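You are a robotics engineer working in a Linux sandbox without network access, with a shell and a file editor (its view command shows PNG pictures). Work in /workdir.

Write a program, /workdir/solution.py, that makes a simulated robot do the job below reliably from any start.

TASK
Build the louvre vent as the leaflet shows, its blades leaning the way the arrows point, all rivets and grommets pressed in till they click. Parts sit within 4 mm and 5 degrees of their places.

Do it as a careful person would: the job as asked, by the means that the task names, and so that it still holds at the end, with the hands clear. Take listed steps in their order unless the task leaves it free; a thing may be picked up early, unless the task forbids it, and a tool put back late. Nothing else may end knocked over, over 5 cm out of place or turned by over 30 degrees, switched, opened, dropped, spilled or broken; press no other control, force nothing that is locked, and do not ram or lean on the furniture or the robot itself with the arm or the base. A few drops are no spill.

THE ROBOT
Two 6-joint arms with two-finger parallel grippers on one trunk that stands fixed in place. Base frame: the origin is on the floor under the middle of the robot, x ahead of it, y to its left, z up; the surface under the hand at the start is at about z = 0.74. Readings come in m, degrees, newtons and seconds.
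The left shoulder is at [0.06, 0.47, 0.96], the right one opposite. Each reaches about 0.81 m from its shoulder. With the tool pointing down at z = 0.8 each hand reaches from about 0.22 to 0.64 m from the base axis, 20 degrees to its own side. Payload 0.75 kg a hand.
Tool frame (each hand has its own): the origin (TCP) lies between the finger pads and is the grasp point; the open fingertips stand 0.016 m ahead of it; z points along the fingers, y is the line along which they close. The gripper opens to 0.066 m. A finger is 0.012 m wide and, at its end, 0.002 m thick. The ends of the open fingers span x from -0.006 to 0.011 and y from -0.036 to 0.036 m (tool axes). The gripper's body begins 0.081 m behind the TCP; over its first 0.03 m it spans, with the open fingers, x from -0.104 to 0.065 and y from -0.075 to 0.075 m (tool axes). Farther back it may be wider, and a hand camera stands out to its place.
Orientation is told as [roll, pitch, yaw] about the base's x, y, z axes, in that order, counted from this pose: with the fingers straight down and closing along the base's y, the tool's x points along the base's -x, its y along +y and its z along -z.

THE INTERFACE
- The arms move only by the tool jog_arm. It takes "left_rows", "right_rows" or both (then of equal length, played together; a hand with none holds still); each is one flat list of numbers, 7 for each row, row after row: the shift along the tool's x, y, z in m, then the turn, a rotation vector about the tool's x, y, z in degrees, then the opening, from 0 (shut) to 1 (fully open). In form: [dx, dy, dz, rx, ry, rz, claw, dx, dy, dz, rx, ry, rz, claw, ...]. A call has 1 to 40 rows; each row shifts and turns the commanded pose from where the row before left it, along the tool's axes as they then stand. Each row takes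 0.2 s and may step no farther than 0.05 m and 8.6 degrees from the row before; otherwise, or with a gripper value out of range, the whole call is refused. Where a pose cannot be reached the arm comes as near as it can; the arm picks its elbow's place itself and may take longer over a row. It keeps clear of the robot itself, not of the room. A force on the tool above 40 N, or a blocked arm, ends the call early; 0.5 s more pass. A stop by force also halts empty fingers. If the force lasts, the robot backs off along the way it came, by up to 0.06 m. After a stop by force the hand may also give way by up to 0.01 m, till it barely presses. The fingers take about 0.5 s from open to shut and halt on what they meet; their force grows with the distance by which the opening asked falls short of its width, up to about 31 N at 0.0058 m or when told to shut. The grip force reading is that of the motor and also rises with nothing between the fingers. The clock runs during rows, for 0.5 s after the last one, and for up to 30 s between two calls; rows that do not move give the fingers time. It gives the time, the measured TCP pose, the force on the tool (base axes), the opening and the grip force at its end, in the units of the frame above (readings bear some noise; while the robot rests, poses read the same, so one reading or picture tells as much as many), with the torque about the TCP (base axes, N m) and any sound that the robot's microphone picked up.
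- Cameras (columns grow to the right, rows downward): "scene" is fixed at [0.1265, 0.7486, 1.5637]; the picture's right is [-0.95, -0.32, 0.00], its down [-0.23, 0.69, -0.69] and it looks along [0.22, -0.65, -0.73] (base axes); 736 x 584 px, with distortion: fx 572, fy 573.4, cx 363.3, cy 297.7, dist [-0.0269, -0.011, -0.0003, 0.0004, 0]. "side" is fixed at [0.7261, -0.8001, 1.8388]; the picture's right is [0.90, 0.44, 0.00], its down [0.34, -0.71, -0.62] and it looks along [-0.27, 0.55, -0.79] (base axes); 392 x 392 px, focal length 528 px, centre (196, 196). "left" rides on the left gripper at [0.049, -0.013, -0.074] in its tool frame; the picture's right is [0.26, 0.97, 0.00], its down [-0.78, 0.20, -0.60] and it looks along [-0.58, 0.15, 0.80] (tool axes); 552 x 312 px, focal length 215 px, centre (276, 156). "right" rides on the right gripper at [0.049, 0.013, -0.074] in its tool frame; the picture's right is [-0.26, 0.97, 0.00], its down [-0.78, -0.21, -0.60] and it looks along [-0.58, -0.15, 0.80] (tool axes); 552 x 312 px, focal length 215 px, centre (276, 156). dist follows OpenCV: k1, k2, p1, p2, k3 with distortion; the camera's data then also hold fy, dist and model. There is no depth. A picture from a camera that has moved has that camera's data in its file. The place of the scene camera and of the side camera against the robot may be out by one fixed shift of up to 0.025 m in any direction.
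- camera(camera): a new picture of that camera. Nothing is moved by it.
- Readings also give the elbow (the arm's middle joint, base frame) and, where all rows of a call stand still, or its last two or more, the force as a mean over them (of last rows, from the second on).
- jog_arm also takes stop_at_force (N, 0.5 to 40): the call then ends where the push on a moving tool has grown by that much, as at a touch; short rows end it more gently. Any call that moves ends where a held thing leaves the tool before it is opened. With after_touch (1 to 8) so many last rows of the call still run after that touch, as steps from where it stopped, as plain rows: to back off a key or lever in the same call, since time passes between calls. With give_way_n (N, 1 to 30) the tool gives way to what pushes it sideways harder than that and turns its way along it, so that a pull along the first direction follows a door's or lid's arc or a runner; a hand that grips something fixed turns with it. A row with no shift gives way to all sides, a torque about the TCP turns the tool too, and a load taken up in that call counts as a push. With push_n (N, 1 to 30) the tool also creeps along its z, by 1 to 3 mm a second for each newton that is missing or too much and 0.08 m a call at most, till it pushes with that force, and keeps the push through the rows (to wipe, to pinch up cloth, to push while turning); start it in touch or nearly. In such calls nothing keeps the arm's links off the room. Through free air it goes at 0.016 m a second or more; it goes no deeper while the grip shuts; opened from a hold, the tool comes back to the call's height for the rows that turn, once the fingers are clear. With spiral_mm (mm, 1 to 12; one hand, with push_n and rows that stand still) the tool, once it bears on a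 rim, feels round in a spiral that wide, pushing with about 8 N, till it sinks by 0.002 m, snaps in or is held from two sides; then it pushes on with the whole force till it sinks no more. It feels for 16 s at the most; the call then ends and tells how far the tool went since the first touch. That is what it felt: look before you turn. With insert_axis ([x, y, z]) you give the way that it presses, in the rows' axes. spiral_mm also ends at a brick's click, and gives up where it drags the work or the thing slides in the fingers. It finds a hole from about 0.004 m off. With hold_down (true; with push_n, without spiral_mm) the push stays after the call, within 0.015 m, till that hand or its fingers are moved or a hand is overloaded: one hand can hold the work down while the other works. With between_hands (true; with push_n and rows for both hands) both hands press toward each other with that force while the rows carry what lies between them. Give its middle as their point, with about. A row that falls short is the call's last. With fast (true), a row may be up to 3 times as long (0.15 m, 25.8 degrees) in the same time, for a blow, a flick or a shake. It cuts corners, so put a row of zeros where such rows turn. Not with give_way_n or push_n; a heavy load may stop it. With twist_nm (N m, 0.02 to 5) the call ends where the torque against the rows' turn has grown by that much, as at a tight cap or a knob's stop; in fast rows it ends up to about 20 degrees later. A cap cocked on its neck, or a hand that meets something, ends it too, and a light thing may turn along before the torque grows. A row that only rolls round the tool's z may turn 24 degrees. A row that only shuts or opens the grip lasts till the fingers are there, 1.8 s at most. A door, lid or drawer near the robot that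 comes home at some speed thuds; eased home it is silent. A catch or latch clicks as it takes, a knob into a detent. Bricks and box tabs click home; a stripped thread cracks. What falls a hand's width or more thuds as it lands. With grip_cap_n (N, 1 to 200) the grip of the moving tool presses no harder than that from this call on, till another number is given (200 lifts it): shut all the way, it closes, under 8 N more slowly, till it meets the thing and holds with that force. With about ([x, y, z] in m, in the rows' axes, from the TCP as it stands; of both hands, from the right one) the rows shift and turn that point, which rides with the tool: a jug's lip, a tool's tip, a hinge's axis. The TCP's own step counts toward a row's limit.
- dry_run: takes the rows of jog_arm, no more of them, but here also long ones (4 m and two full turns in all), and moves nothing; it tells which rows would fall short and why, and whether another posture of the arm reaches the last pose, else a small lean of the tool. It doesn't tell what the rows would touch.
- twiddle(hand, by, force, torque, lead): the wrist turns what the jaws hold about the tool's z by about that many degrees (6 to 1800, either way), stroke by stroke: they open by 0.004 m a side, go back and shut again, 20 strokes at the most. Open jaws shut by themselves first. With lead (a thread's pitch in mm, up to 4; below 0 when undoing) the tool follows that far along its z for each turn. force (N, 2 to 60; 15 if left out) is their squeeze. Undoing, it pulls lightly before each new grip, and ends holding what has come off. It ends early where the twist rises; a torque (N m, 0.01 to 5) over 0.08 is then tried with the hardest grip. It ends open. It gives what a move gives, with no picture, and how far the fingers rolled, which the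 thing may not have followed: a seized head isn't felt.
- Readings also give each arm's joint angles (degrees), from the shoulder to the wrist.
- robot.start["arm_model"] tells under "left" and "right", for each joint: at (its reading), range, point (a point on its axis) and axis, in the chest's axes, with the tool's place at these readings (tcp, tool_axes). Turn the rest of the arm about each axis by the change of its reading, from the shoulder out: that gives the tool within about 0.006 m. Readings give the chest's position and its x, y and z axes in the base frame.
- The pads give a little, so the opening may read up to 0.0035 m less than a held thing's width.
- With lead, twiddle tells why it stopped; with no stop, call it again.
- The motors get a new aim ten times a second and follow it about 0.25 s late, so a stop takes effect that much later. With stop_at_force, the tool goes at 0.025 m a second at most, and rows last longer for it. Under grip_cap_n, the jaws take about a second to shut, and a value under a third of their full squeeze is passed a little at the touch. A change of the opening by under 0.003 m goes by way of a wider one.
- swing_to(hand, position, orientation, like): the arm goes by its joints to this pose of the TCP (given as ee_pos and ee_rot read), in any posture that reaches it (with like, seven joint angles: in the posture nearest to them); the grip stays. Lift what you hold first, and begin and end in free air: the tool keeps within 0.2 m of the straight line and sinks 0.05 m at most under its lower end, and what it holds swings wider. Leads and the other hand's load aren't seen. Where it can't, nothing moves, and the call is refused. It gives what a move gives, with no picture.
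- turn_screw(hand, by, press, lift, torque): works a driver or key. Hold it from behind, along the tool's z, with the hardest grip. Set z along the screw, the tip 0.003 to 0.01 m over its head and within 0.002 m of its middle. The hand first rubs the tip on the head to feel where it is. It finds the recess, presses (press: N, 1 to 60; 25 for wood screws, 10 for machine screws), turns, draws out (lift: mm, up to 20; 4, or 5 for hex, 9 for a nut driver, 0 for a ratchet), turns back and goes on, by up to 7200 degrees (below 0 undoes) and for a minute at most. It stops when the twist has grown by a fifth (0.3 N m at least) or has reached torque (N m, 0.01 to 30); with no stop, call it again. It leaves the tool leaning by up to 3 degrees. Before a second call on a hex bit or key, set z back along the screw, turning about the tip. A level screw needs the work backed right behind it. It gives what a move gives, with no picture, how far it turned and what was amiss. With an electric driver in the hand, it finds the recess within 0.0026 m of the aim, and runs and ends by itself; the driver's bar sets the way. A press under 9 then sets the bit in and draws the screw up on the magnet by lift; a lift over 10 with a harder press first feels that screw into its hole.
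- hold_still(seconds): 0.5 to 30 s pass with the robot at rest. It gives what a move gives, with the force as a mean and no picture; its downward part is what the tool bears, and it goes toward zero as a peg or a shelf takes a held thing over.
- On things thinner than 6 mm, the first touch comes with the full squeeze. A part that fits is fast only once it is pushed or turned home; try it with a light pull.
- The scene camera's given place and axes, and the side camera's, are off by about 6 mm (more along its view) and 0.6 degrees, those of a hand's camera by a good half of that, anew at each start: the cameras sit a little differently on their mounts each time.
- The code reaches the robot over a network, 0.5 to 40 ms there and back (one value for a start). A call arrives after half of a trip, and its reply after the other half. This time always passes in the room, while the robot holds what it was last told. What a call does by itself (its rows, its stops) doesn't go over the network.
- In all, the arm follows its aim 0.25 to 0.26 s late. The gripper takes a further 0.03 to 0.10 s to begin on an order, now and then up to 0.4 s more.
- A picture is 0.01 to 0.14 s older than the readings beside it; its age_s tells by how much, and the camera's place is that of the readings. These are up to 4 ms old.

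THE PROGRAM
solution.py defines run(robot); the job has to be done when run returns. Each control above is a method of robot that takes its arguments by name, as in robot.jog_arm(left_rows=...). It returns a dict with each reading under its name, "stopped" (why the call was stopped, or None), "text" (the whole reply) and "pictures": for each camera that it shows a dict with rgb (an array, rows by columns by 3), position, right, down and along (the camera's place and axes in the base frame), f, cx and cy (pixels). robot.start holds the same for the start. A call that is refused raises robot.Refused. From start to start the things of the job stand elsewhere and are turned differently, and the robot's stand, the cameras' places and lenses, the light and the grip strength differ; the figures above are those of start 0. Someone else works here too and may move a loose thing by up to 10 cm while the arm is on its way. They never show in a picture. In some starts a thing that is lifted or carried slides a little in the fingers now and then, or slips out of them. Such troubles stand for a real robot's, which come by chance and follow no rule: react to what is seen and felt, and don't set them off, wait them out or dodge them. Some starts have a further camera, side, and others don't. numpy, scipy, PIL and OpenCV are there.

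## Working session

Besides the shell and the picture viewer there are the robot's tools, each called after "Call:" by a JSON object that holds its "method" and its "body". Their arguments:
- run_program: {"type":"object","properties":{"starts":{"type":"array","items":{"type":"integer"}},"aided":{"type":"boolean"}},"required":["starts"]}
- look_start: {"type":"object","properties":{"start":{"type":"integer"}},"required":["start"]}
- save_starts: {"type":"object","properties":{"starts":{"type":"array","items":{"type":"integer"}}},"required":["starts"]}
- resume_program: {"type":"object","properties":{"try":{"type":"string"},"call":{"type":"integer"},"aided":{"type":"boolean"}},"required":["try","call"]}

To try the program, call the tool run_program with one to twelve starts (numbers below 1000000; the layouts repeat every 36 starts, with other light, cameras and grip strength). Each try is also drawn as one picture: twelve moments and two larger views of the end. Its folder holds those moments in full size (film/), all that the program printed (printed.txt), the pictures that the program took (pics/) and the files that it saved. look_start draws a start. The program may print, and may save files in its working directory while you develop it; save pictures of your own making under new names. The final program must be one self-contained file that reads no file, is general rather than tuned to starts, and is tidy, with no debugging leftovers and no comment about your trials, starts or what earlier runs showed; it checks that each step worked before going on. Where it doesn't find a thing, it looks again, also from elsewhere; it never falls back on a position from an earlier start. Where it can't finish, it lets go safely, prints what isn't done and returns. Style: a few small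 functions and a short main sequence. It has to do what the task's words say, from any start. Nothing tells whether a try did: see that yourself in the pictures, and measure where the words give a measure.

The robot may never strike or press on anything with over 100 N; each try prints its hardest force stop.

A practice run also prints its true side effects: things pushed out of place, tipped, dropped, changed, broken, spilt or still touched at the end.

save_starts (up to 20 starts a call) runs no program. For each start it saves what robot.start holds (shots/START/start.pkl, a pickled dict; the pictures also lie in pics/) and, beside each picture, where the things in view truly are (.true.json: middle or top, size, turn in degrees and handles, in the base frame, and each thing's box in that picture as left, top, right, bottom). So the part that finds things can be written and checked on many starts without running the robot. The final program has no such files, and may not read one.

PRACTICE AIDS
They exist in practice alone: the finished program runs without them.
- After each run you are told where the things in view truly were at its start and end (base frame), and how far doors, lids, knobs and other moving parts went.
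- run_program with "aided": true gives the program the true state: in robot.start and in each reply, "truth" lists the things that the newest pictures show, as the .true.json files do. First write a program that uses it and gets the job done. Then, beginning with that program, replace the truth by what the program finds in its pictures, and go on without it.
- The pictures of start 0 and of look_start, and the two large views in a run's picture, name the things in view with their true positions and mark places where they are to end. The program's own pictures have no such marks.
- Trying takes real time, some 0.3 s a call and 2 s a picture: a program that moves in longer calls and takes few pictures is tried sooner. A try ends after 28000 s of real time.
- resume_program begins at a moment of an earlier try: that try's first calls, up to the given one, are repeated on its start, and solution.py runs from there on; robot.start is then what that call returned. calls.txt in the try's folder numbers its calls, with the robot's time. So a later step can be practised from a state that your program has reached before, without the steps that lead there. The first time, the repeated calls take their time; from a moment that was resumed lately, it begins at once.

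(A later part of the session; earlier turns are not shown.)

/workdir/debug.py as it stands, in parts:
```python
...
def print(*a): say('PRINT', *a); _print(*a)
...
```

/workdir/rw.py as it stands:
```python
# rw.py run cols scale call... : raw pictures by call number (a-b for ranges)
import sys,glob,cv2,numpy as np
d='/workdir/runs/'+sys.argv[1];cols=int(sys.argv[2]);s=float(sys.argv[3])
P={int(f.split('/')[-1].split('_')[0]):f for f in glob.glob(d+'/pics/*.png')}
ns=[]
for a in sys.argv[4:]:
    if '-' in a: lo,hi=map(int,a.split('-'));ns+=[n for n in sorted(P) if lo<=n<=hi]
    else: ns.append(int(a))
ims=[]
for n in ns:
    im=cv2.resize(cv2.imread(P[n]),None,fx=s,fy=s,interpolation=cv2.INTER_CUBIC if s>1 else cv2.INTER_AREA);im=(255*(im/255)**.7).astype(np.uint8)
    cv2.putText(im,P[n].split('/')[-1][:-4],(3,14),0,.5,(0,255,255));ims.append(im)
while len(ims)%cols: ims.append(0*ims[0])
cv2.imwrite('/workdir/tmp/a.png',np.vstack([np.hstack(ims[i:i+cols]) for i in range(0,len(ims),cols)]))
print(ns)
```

View /workdir/tmp/a.png

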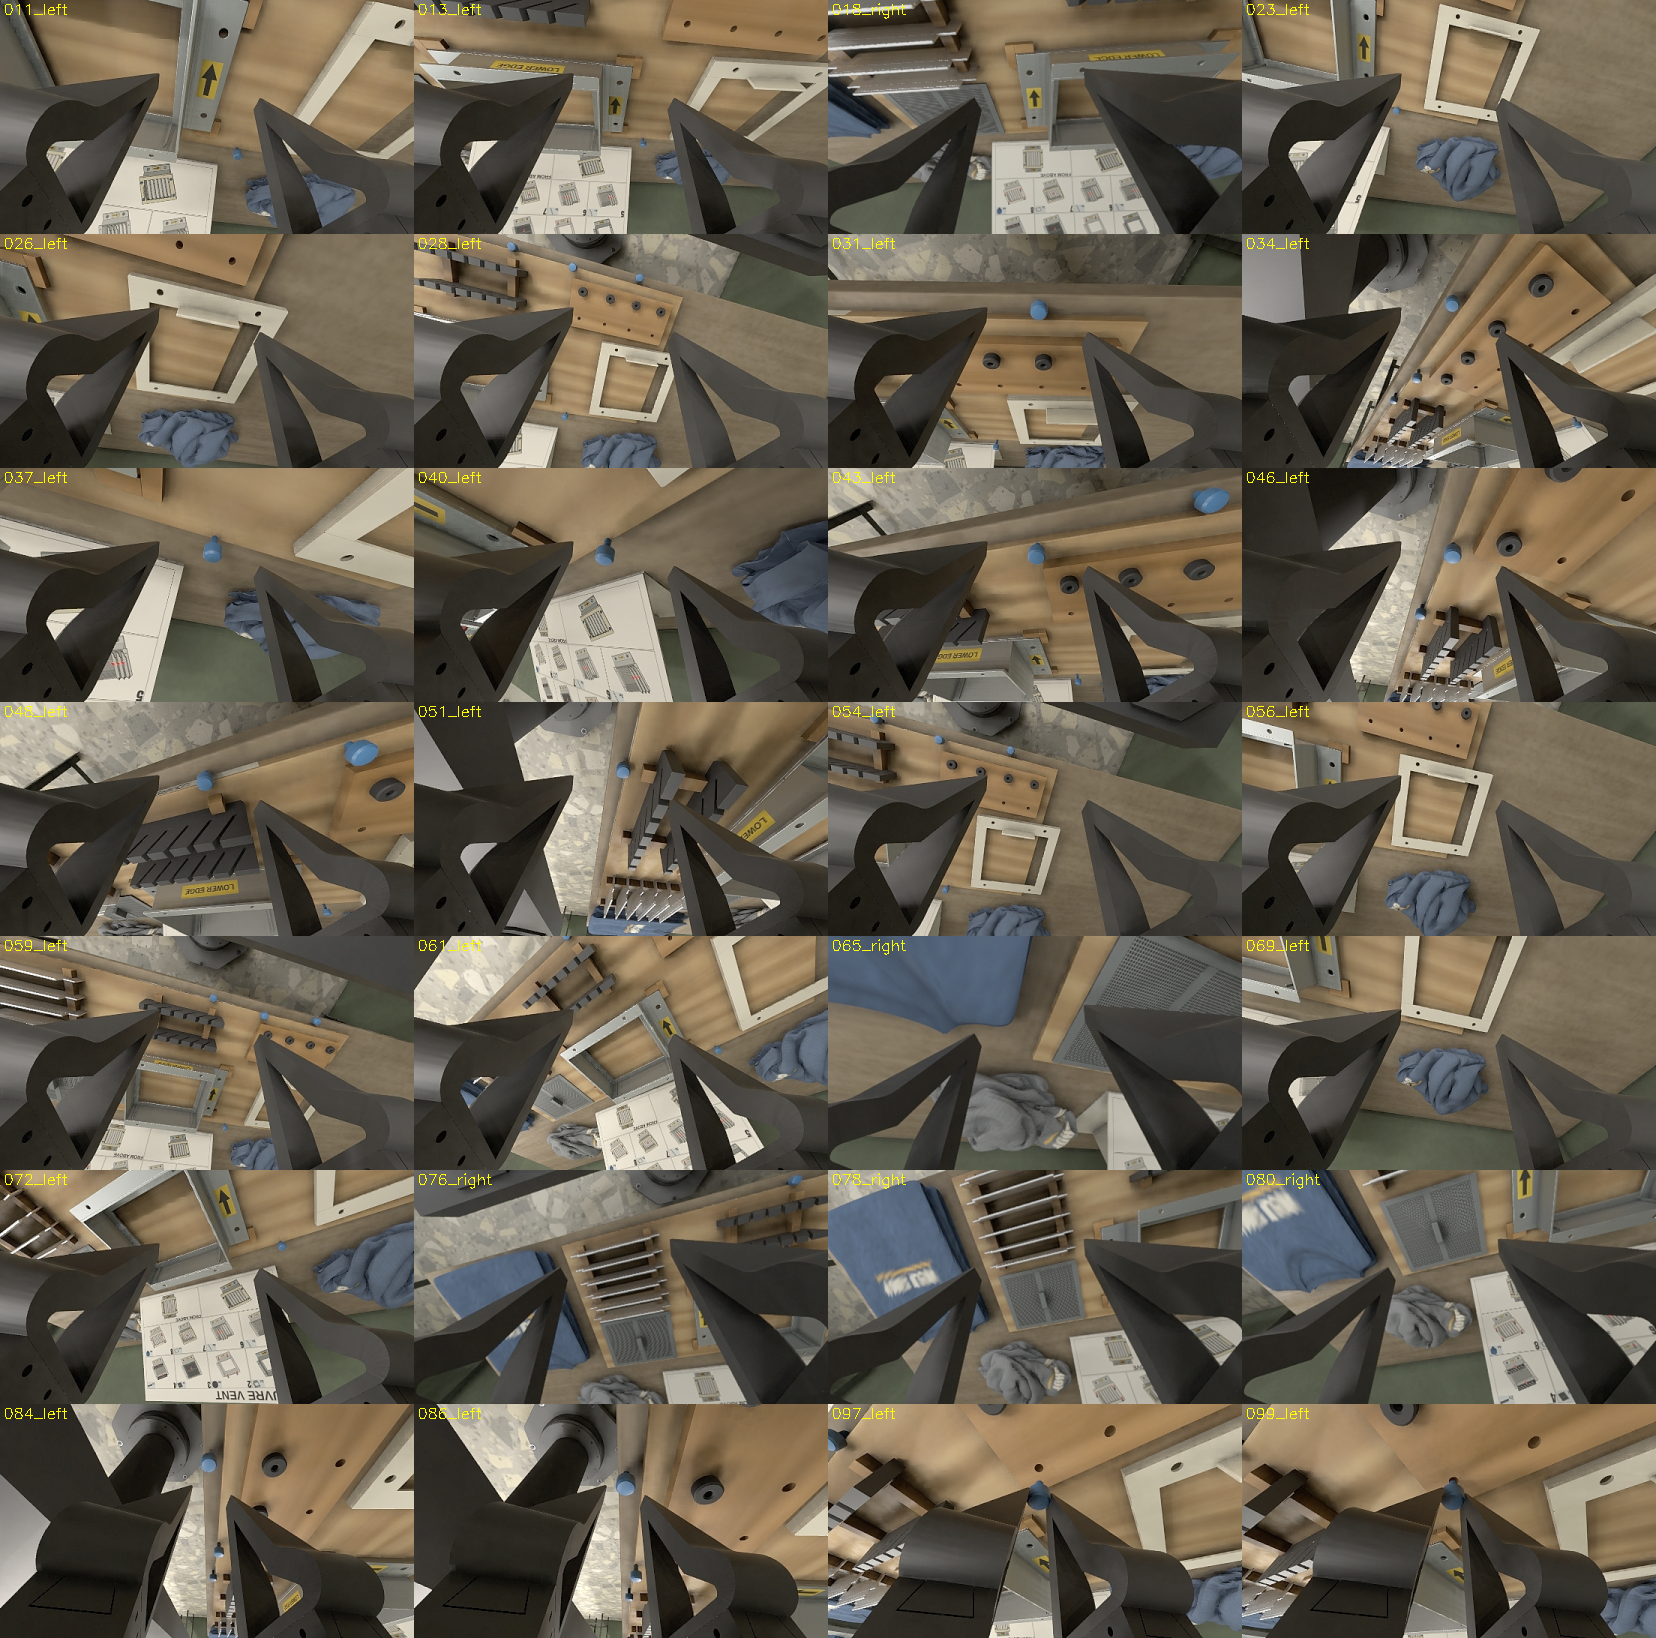

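```bash
cd /workdir && export OMP_NUM_THREADS=1 && awk '$2>1040' runs/020_start183/calls.txt | awk '{printf "%s:%s:%s ", $1,$2,substr($4,1,3)}' | cut -c1-2500; echo; python3 rw.py 020_start183 4 0.75 680-745
```

```text
663:1041.5:jog 664:1041.5:cam 665:1043.4:jog 666:1043.5:cam 667:1045.0:jog 668:1047.0:jog 669:1048.3:jog 670:1049.7:jog 671:1051.0:jog 672:1052.3:jog 673:1054.1:jog 674:1056.3:jog 675:1058.0:jog 676:1059.8:jog 677:1062.4:jog 678:1063.2:swi 679:1067.5:jog 680:1074.5:jog 681:1074.6:cam 682:1082.2:jog 683:1087.2:jog 684:1087.2:cam 685:1095.6:jog 686:1095.6:cam 687:1097.5:jog 688:1097.5:cam 689:1099.0:jog 690:1100.9:jog 691:1102.2:jog 692:1103.6:jog 693:1104.9:jog 694:1106.6:jog 695:1115.0:jog 696:1121.8:jog 697:1121.8:cam 698:1129.3:jog 699:1135.7:jog 700:1135.7:cam 701:1139.7:jog 702:1139.8:cam 703:1147.8:jog 704:1154.6:jog 705:1154.6:cam 706:1162.3:jog 707:1168.1:jog 708:1168.1:cam 709:1171.9:jog 710:1171.9:cam 711:1180.0:jog 712:1180.0:cam 713:1181.3:jog 714:1183.0:jog 715:1190.5:jog 716:1197.4:jog 717:1197.4:cam 718:1205.0:jog 719:1210.2:jog 720:1210.2:cam 721:1214.3:jog 722:1214.3:cam 723:1222.0:jog 724:1222.0:cam 725:1223.4:jog 726:1225.3:jog 727:1231.6:jog 728:1238.4:jog 729:1238.5:cam 730:1246.1:jog 731:1252.5:jog 732:1252.5:cam 733:1257.9:jog 734:1257.9:cam 735:1259.3:jog 736:1261.2:jog 737:1267.3:jog 738:1274.1:jog 739:1274.2:cam 740:1281.8:jog 741:1288.0:jog 742:1288.0:cam 743:1293.2:jog 744:1293.3:cam 745:1294.6:jog 746:1296.3:jog 747:1302.6:jog 748:1309.8:jog 749:1309.8:cam 750:1311.8:jog 751:1311.8:cam 752:1313.3:jog 753:1315.2:jog 754:1316.5:jog 755:1317.9:jog 756:1319.2:jog 757:1320.7:jog 758:1322.0:jog 759:1322.9:jog 760:1323.9:jog 761:1325.0:jog 762:1325.9:jog 763:1326.9:jog 764:1328.0:jog 765:1328.9:jog 766:1329.7:jog 767:1331.0:jog 768:1333.1:jog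 769:1336.5:jog 770:1336.5:cam 771:1341.2:jog 772:1342.5:jog 773:1342.5:cam 774:1344.0:jog 775:1345.8:jog 776:1345.8:cam 777:1347.9:jog 778:1349.2:jog 779:1350.1:jog 780:1351.3:jog 781:1352.2:jog 782:1353.2:jog 783:1353.9:jog 784:1355.2:jog 785:1357.4:jog 786:1360.7:jog 787:1360.7:cam 788:1365.2:jog 789:1365.2:cam 790:1367.1:jog 791:1367.1:cam 792:1369.2:jog 793:1370.5:jog 794:1371.9:jog 795:1373.2:jog 796:1374.1:jog 797:1375.1:jog 798:1376.0:jog 799:1376.7:jog 800:1378.1:jog 801:1380.2:jog 802:1383.6:jog 803:1383.6:cam 804:1390.3:jog 

[682, 683, 685, 686, 688, 689, 691, 692, 694, 695, 697, 698, 701, 702, 704, 705, 707, 708, 710, 711, 715, 718, 720, 736, 739, 741, 743]
```

View /workdir/tmp/a.png

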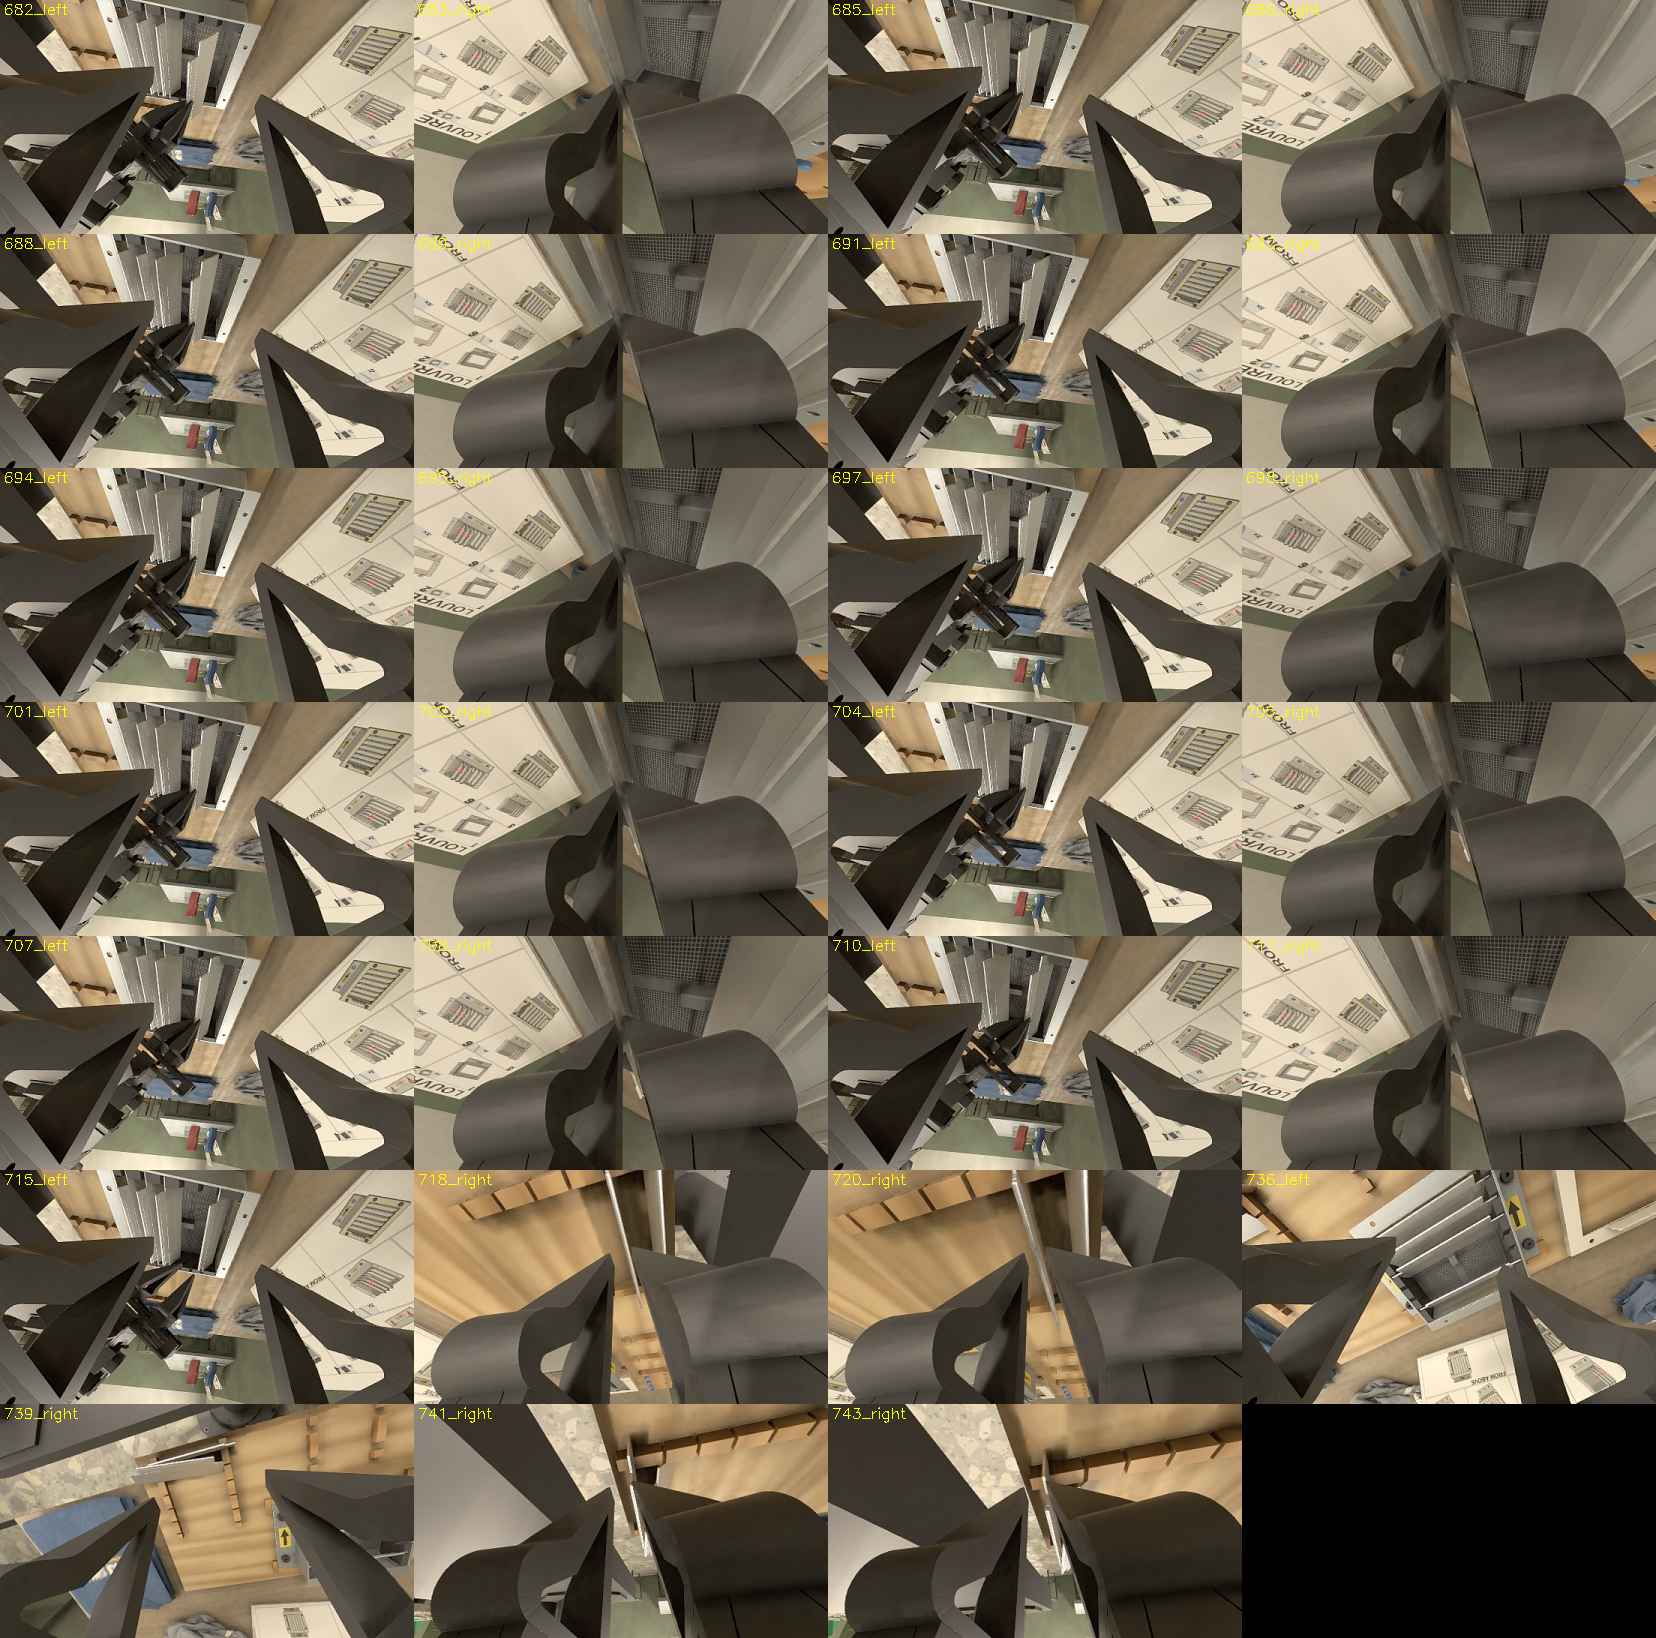

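```bash
cd /workdir && export OMP_NUM_THREADS=1 && python3 rw.py 020_start183 3 1.0 739-830; sed -n 655,700p runs/020_start183/calls.txt | tr '\n' ';'; ls runs/020_start183/film
```

```text
[739, 741, 743, 752, 756, 758, 761, 764, 766, 768, 774, 777, 779, 781, 786, 789, 791, 797, 800, 802, 807, 809, 829]
655 1024.5 s jog_arm;656 1024.5 s camera;657 1024.7 s camera;658 1026.6 s jog_arm;659 1028.4 s jog_arm;660 1029.9 s jog_arm;661 1029.9 s camera;662 1035.7 s jog_arm;663 1041.5 s jog_arm;664 1041.5 s camera;665 1043.4 s jog_arm;666 1043.5 s camera;667 1045.0 s jog_arm;668 1047.0 s jog_arm;669 1048.3 s jog_arm;670 1049.7 s jog_arm;671 1051.0 s jog_arm;672 1052.3 s jog_arm;673 1054.1 s jog_arm;674 1056.3 s jog_arm;675 1058.0 s jog_arm;676 1059.8 s jog_arm;677 1062.4 s jog_arm;678 1063.2 s swing_to;679 1067.5 s jog_arm;680 1074.5 s jog_arm;681 1074.6 s camera;682 1082.2 s jog_arm;683 1087.2 s jog_arm;684 1087.2 s camera;685 1095.6 s jog_arm;686 1095.6 s camera;687 1097.5 s jog_arm;688 1097.5 s camera;689 1099.0 s jog_arm;690 1100.9 s jog_arm;691 1102.2 s jog_arm;692 1103.6 s jog_arm;693 1104.9 s jog_arm;694 1106.6 s jog_arm;695 1115.0 s jog_arm;696 1121.8 s jog_arm;697 1121.8 s camera;698 1129.3 s jog_arm;699 1135.7 s jog_arm;700 1135.7 s camera;00_0s.png
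01_44s.png
02_96s.png
03_136s.png
04_223s.png
05_309s.png
06_486s.png
07_670s.png
08_828s.png
09_968s.png
10_1197s.png
11_1390s.png
```

View /workdir/tmp/a.png

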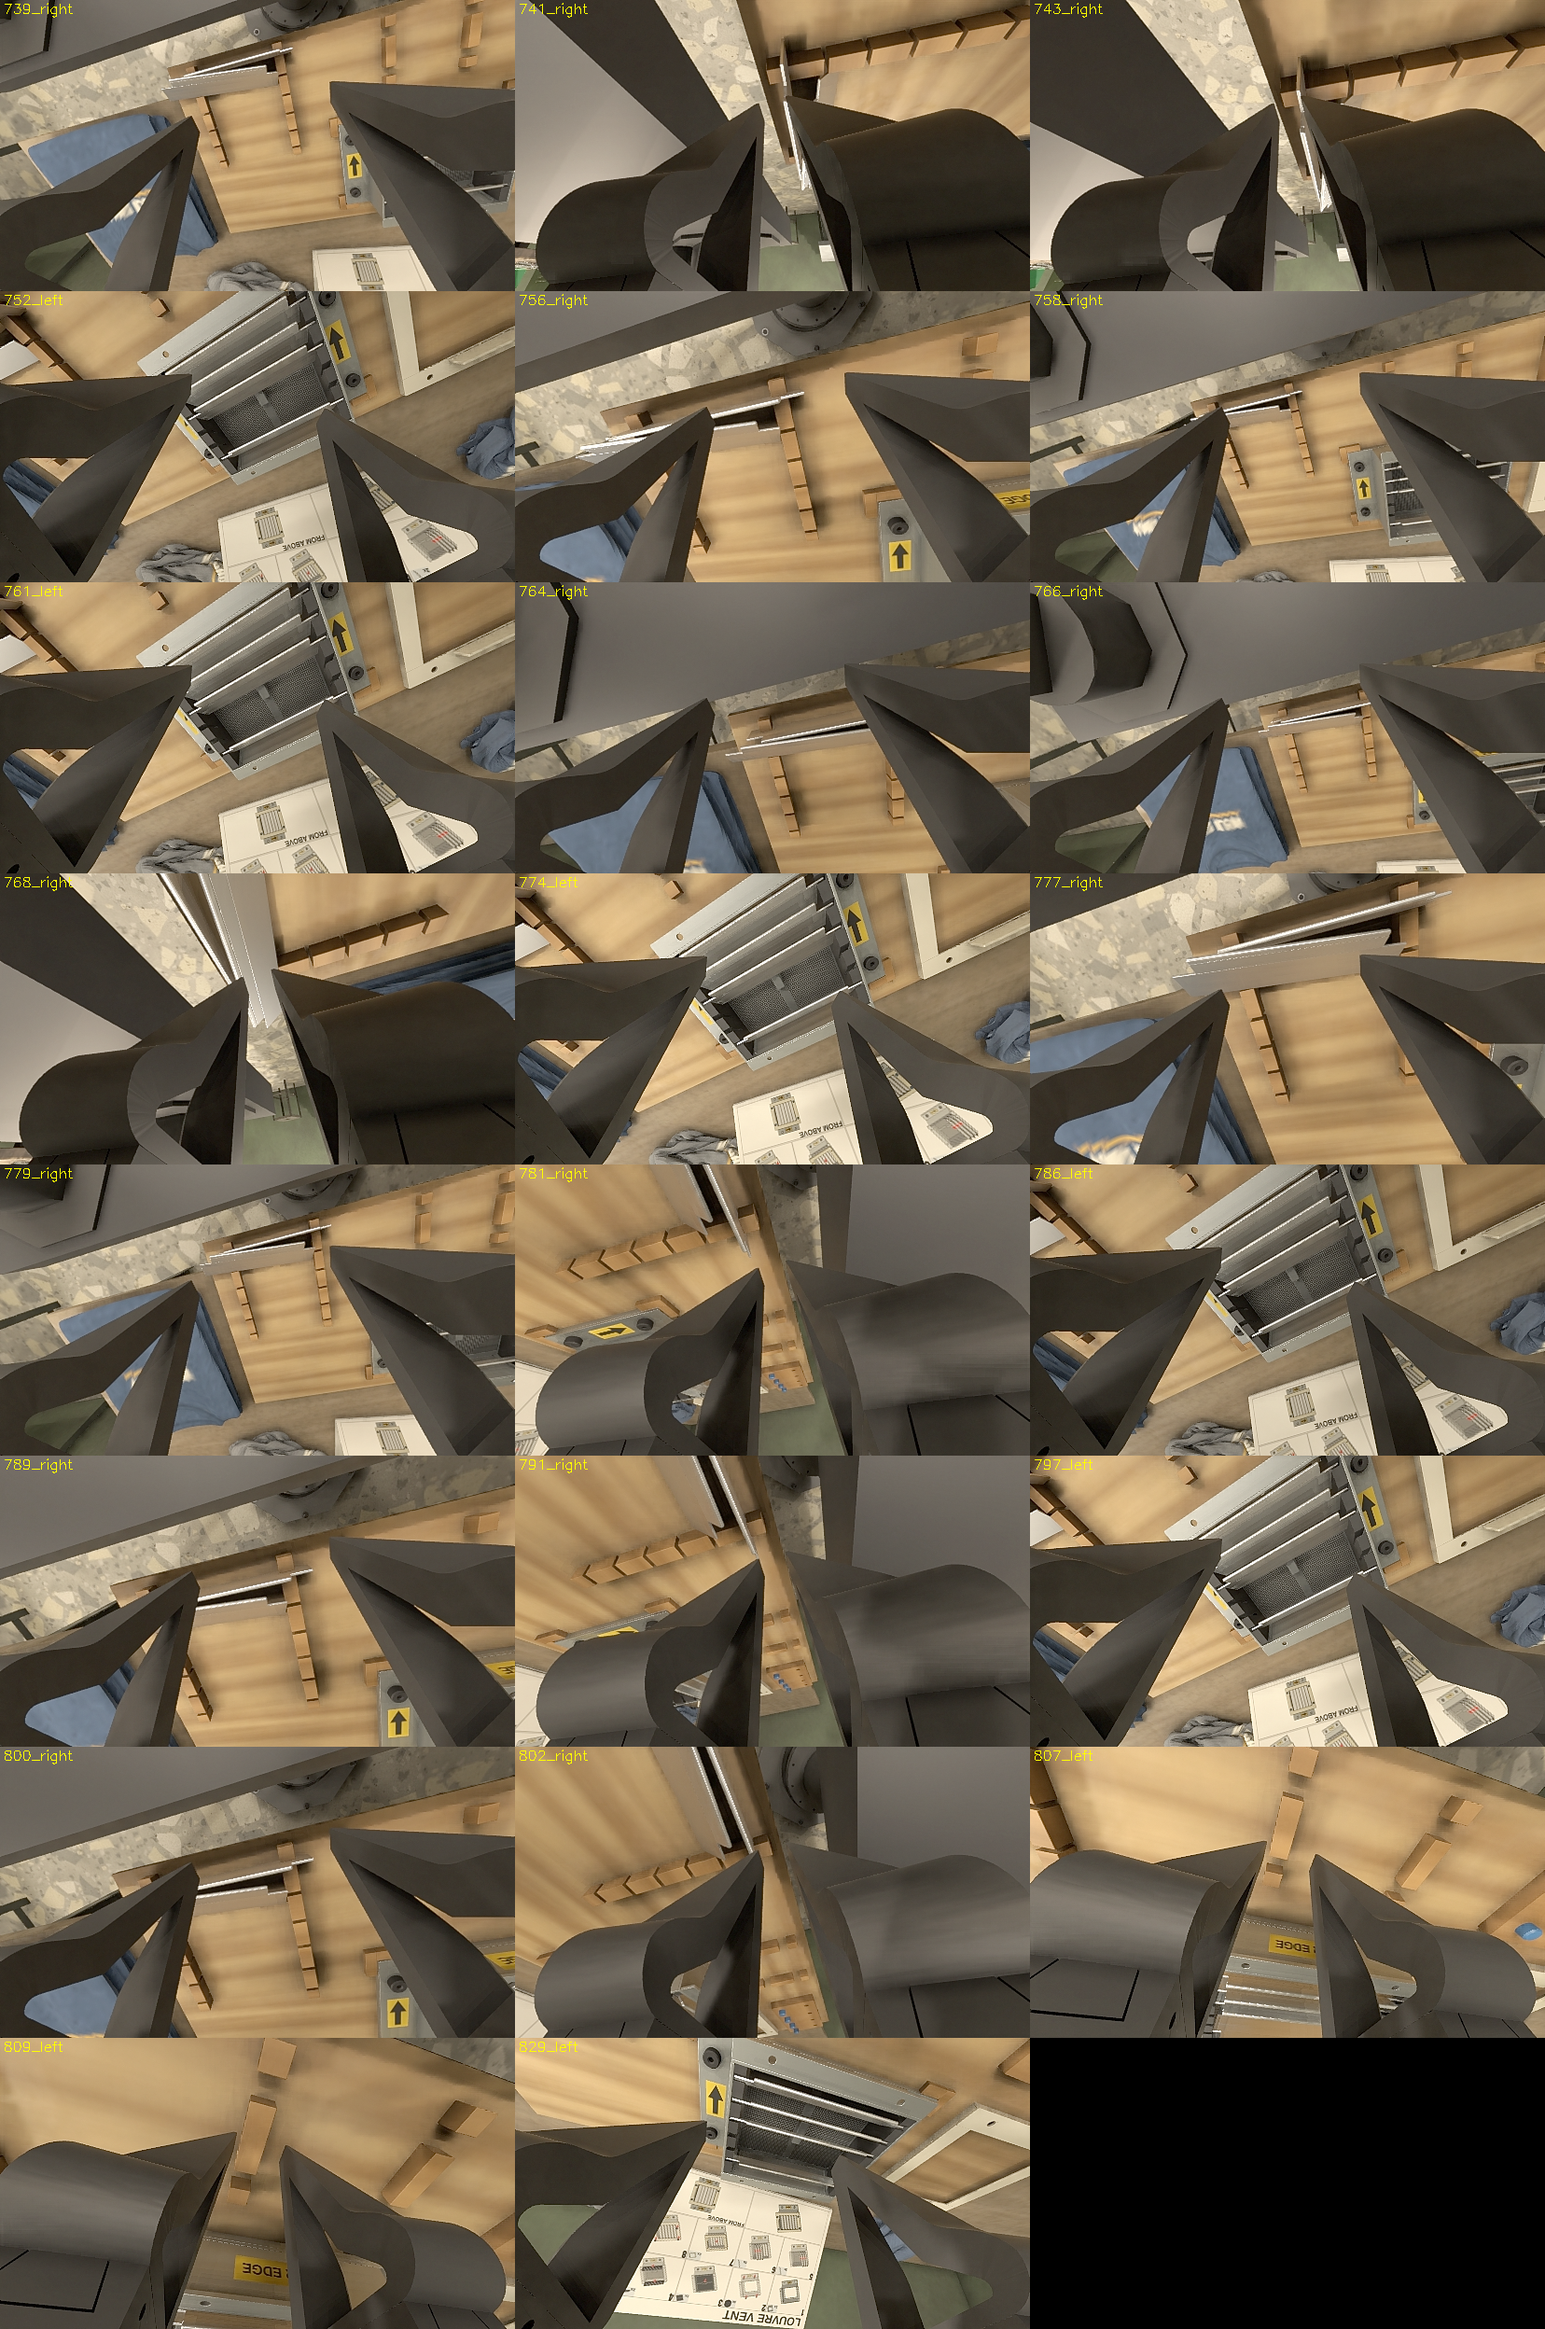

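```bash
cd /workdir && for d in runs/0{09,1}*; do [ -f $d/log.txt ] && awk -v d=$(basename $d) '/^next_move|^next_leg/ {last=$0} /left the tool/ {l=last; getline n; print d, "|", substr(l,1,70), "|", substr($0,1,45), "|", substr(n,1,60)} /slipped out/ && /TROUBLE/ {print d, "| SLIP", substr($0,1,80)}' $d/log.txt; done | sed 's/  */ /g' | cut -c1-200; ls runs | wc -l; grep -l "Not done" runs/01[2-9]*/printed.txt runs/02*/printed.txt | while read f; do echo $f $(grep "Not done" $f | head -1 | cut -c1-90); done
```

```text
013_start13 | SLIP TROUBLE [call 474 t694] put the blade slipped out of the hand
013_start13 | SLIP TROUBLE [call 571 t822] put the blade slipped out of the hand
013_start15 | next_move -> [call 275 t469] blade left cost 6.2 lean 38>37 from [-26. | ! call 321 t534.9 stopped in row 6 (left ha | TROUBLE [call 321 t535] put the left arm was stopped
013_start26 | next_move -> [call 116 t205] comb right cost 0.9 lean 10>10 from [-155 | ! call 125 t225.3 stopped in row 10 (right | TROUBLE [call 125 t225] put the right arm was stopped
013_start8 | next_move -> [call 108 t170] comb right cost 1.0 lean 10>10 from [-155 | ! call 119 t192.9 stopped in row 6 (right h | TROUBLE [call 119 t193] pick the right arm was stopped
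014_start26 | next_move -> [call 830 t1407] frame left cost 9.2 lean 30>30 from [ 13 | ! call 841 t1434.8 stopped in row 1 (left h | TROUBLE [call 841 t1435] put the left arm was stopped
015_start80 | next_leg -> [call 893 t1405] right rail [-181.3 -54.7 21. ] leg [59 | ! call 906 t1431.9 stopped in row 3 (right | TROUBLE [call 906 t1432] pull the right arm was stopped
015_start98 | next_move -> [call 553 t954] comb left cost 5.6 lean 0>0 from [-210. | ! call 568 t987.8 stopped in row 6 (left ha | TROUBLE [call 568 t988] pick the left arm was stopped
015_start98 | next_move -> [call 576 t1008] comb left cost 7.8 lean 11>10 from [-208 | ! call 585 t1035.9 stopped in row 15 (left | TROUBLE [call 585 t1036] put the left arm was stopped
016_start53 | next_move -> [call 336 t664] screen right cost 8.8 lean 10>10 from [ | ! call 344 t685.4 stopped in row 6 (right h | TROUBLE [call 344 t685] pick the right arm was stopped
018_start113 | next_leg -> [call 1339 t1856] left rail [-181.3 54.7 21. ] leg [62 | ! call 1354 t1876.2 stopped in row 2 (left | TROUBLE [call 1354 t1876] pull the left arm was stopped
019_start149 | next_leg -> [call 1358 t1785] right rail [-181.3 -54.7 21. ] leg [4 | ! call 1374 t1815.0 stopped in row 2 (right | TROUBLE [call 1374 t1815] pull the right arm was stopped
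019_start150 | next_move -> [call 277 t470] grommet left cost 1.6 lean 10>10 from [-2 | ! call 289 t495.0 stopped in row 6 (left ha | TROUBLE [call 289 t495] pick the left arm was stopped
019_start150 | next_leg -> [call 1026 t1532] right rail [-181.3 -54.7 21. ] leg [7 | ! call 1044 t1563.8 stopped in row 3 (right | TROUBLE [call 1044 t1564] pull the right arm was stopped
019_start150 | next_leg -> [call 1051 t1584] right rail [-181.3 -54.7 21. ] leg [4 | ! call 1066 t1613.8 stopped in row 3 (right | TROUBLE [call 1066 t1614] pull the right arm was stopped
019_start150 | next_leg -> [call 1073 t1635] left rail [-224.7 54.7 21.4] leg [38 | ! call 1085 t1652.4 stopped in row 3 (left | TROUBLE [call 1085 t1652] pull the left arm was stopped
019_start163 | next_leg -> [call 999 t1387] right rail [-181.3 -54.7 21. ] leg [44 | ! call 1011 t1403.9 stopped in row 3 (right | TROUBLE [call 1011 t1404] pull the right arm was stopped
019_start170 | next_leg -> [call 927 t1421] left rail [-181.3 54.7 21. ] leg [70. | ! call 941 t1448.1 stopped in row 3 (left h | TROUBLE [call 941 t1448] pull the left arm was stopped
115
runs/013_start0/printed.txt Not done, because the comb could not be brought to its place: fit combs, fit blades, fit f
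runs/013_start13/printed.txt Not done, because the blade could not be brought to its place: fit blades, fit frame, fit
runs/013_start15/printed.txt Not done, because the left arm was stopped: fit blades, fit frame, fit rivets
runs/013_start22/printed.txt Not done, because the rivet is not where it was: fit rivets
runs/013_start26/printed.txt Not done, because the comb is not where it was: fit combs, fit blades, fit frame, fit rive
runs/013_start3/printed.txt Not done, because the rivet is not where it was: fit rivets
runs/013_start34/printed.txt Not done, because the comb could not be brought to its place: fit combs, fit blades, fit f
runs/013_start8/printed.txt Not done, because the comb is not where it was: fit combs, fit blades, fit frame, fit rive
runs/014_start2/printed.txt Not done, because the blade could not be brought to its place: fit blades, fit frame, fit
runs/014_start3/printed.txt Not done, because the left arm was stopped: gather rivets, draw board near, gather rivets,
runs/014_start34/printed.txt Not done, because the rivet could not be brought to its place: fit rivets
runs/014_start47/printed.txt Not done, because the left arm was stopped: gather rivets, draw board near, gather rivets,
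runs/014_start6/printed.txt Not done, because the blade could not be brought to its place: fit blades, fit frame, fit
runs/014_start61/printed.txt Not done, because the frame does not go in: fit frame, fit rivets
runs/014_start8/printed.txt Not done, because the blade could not be brought to its place: fit blades, fit frame, fit
runs/015_start74/printed.txt Not done, because the rivet is not seen over its place: bring kit near, fit grommets, fit
runs/015_start75/printed.txt Not done, because the rivet is not where it was: fit rivets
runs/015_start80/printed.txt Not done, because the board was not gripped: clear away
runs/015_start91/printed.txt Not done, because the grommet could not be brought to its place: fit grommets, fit screen,
runs/015_start97/printed.txt Not done, because the grommet could not be brought to its place: fit grommets, fit screen,
runs/015_start98/printed.txt Not done, because the comb is not where it was: fit combs, fit blades, fit frame, fit rive
runs/016_start106/printed.txt Not done, because the rivet could not be brought to its place: fit rivets
runs/016_start41/printed.txt Not done, because the left arm was stopped: fit grommets, fit screen, fit combs, fit blade
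runs/017_start106/printed.txt Not done, because the left arm was stopped: bring kit near, fit grommets, fit screen, fit
runs/017_start18/printed.txt Not done, because the rivet is not where it was: bring kit near, fit grommets, fit screen,
runs/017_start27/printed.txt Not done, because the grommet has slid between the fingers: fit grommets, fit screen, fit
runs/017_start41/printed.txt Not done, because the grommet is not where it was: fit grommets, fit screen, fit combs, fi
runs/017_start7/printed.txt Not done, because the grommet was not found: fit grommets, fit screen, fit combs, fit blad
runs/020_start183/printed.txt Not done, because the blade is not where it was: fit blades, fit frame, fit rivets
runs/020_start190/printed.txt Not done, because the rivet was not found: fit rivets
```

```bash
cd /workdir && python3 - <<'E'
import cv2,numpy as np,glob
ims=[]
for r in ('013_start26','013_start8','015_start98','013_start15','020_start183','013_start13'):
    f=sorted(glob.glob(f'runs/{r}/film/*.png'))
    if not f: print(r,'no film'); continue
    im=cv2.imread(f[-1]);print(r,f[-1],im.shape)
    im=cv2.resize(im,None,fx=1.1,fy=1.1,interpolation=cv2.INTER_CUBIC);cv2.putText(im,r,(5,20),0,.6,(0,255,255));ims.append(im[:600,:800])
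h=min(i.shape[0] for i in ims);w=min(i.shape[1] for i in ims);ims=[i[:h,:w] for i in ims]
while len(ims)%2: ims.append(0*ims[0])
cv2.imwrite('tmp/a.png',np.vstack([np.hstack(ims[i:i+2]) for i in range(0,len(ims),2)]))
E
```

```text
013_start26 no film
013_start8 no film
015_start98 no film
013_start15 no film
020_start183 runs/020_start183/film/11_1390s.png (400, 640, 3)
013_start13 no film
```

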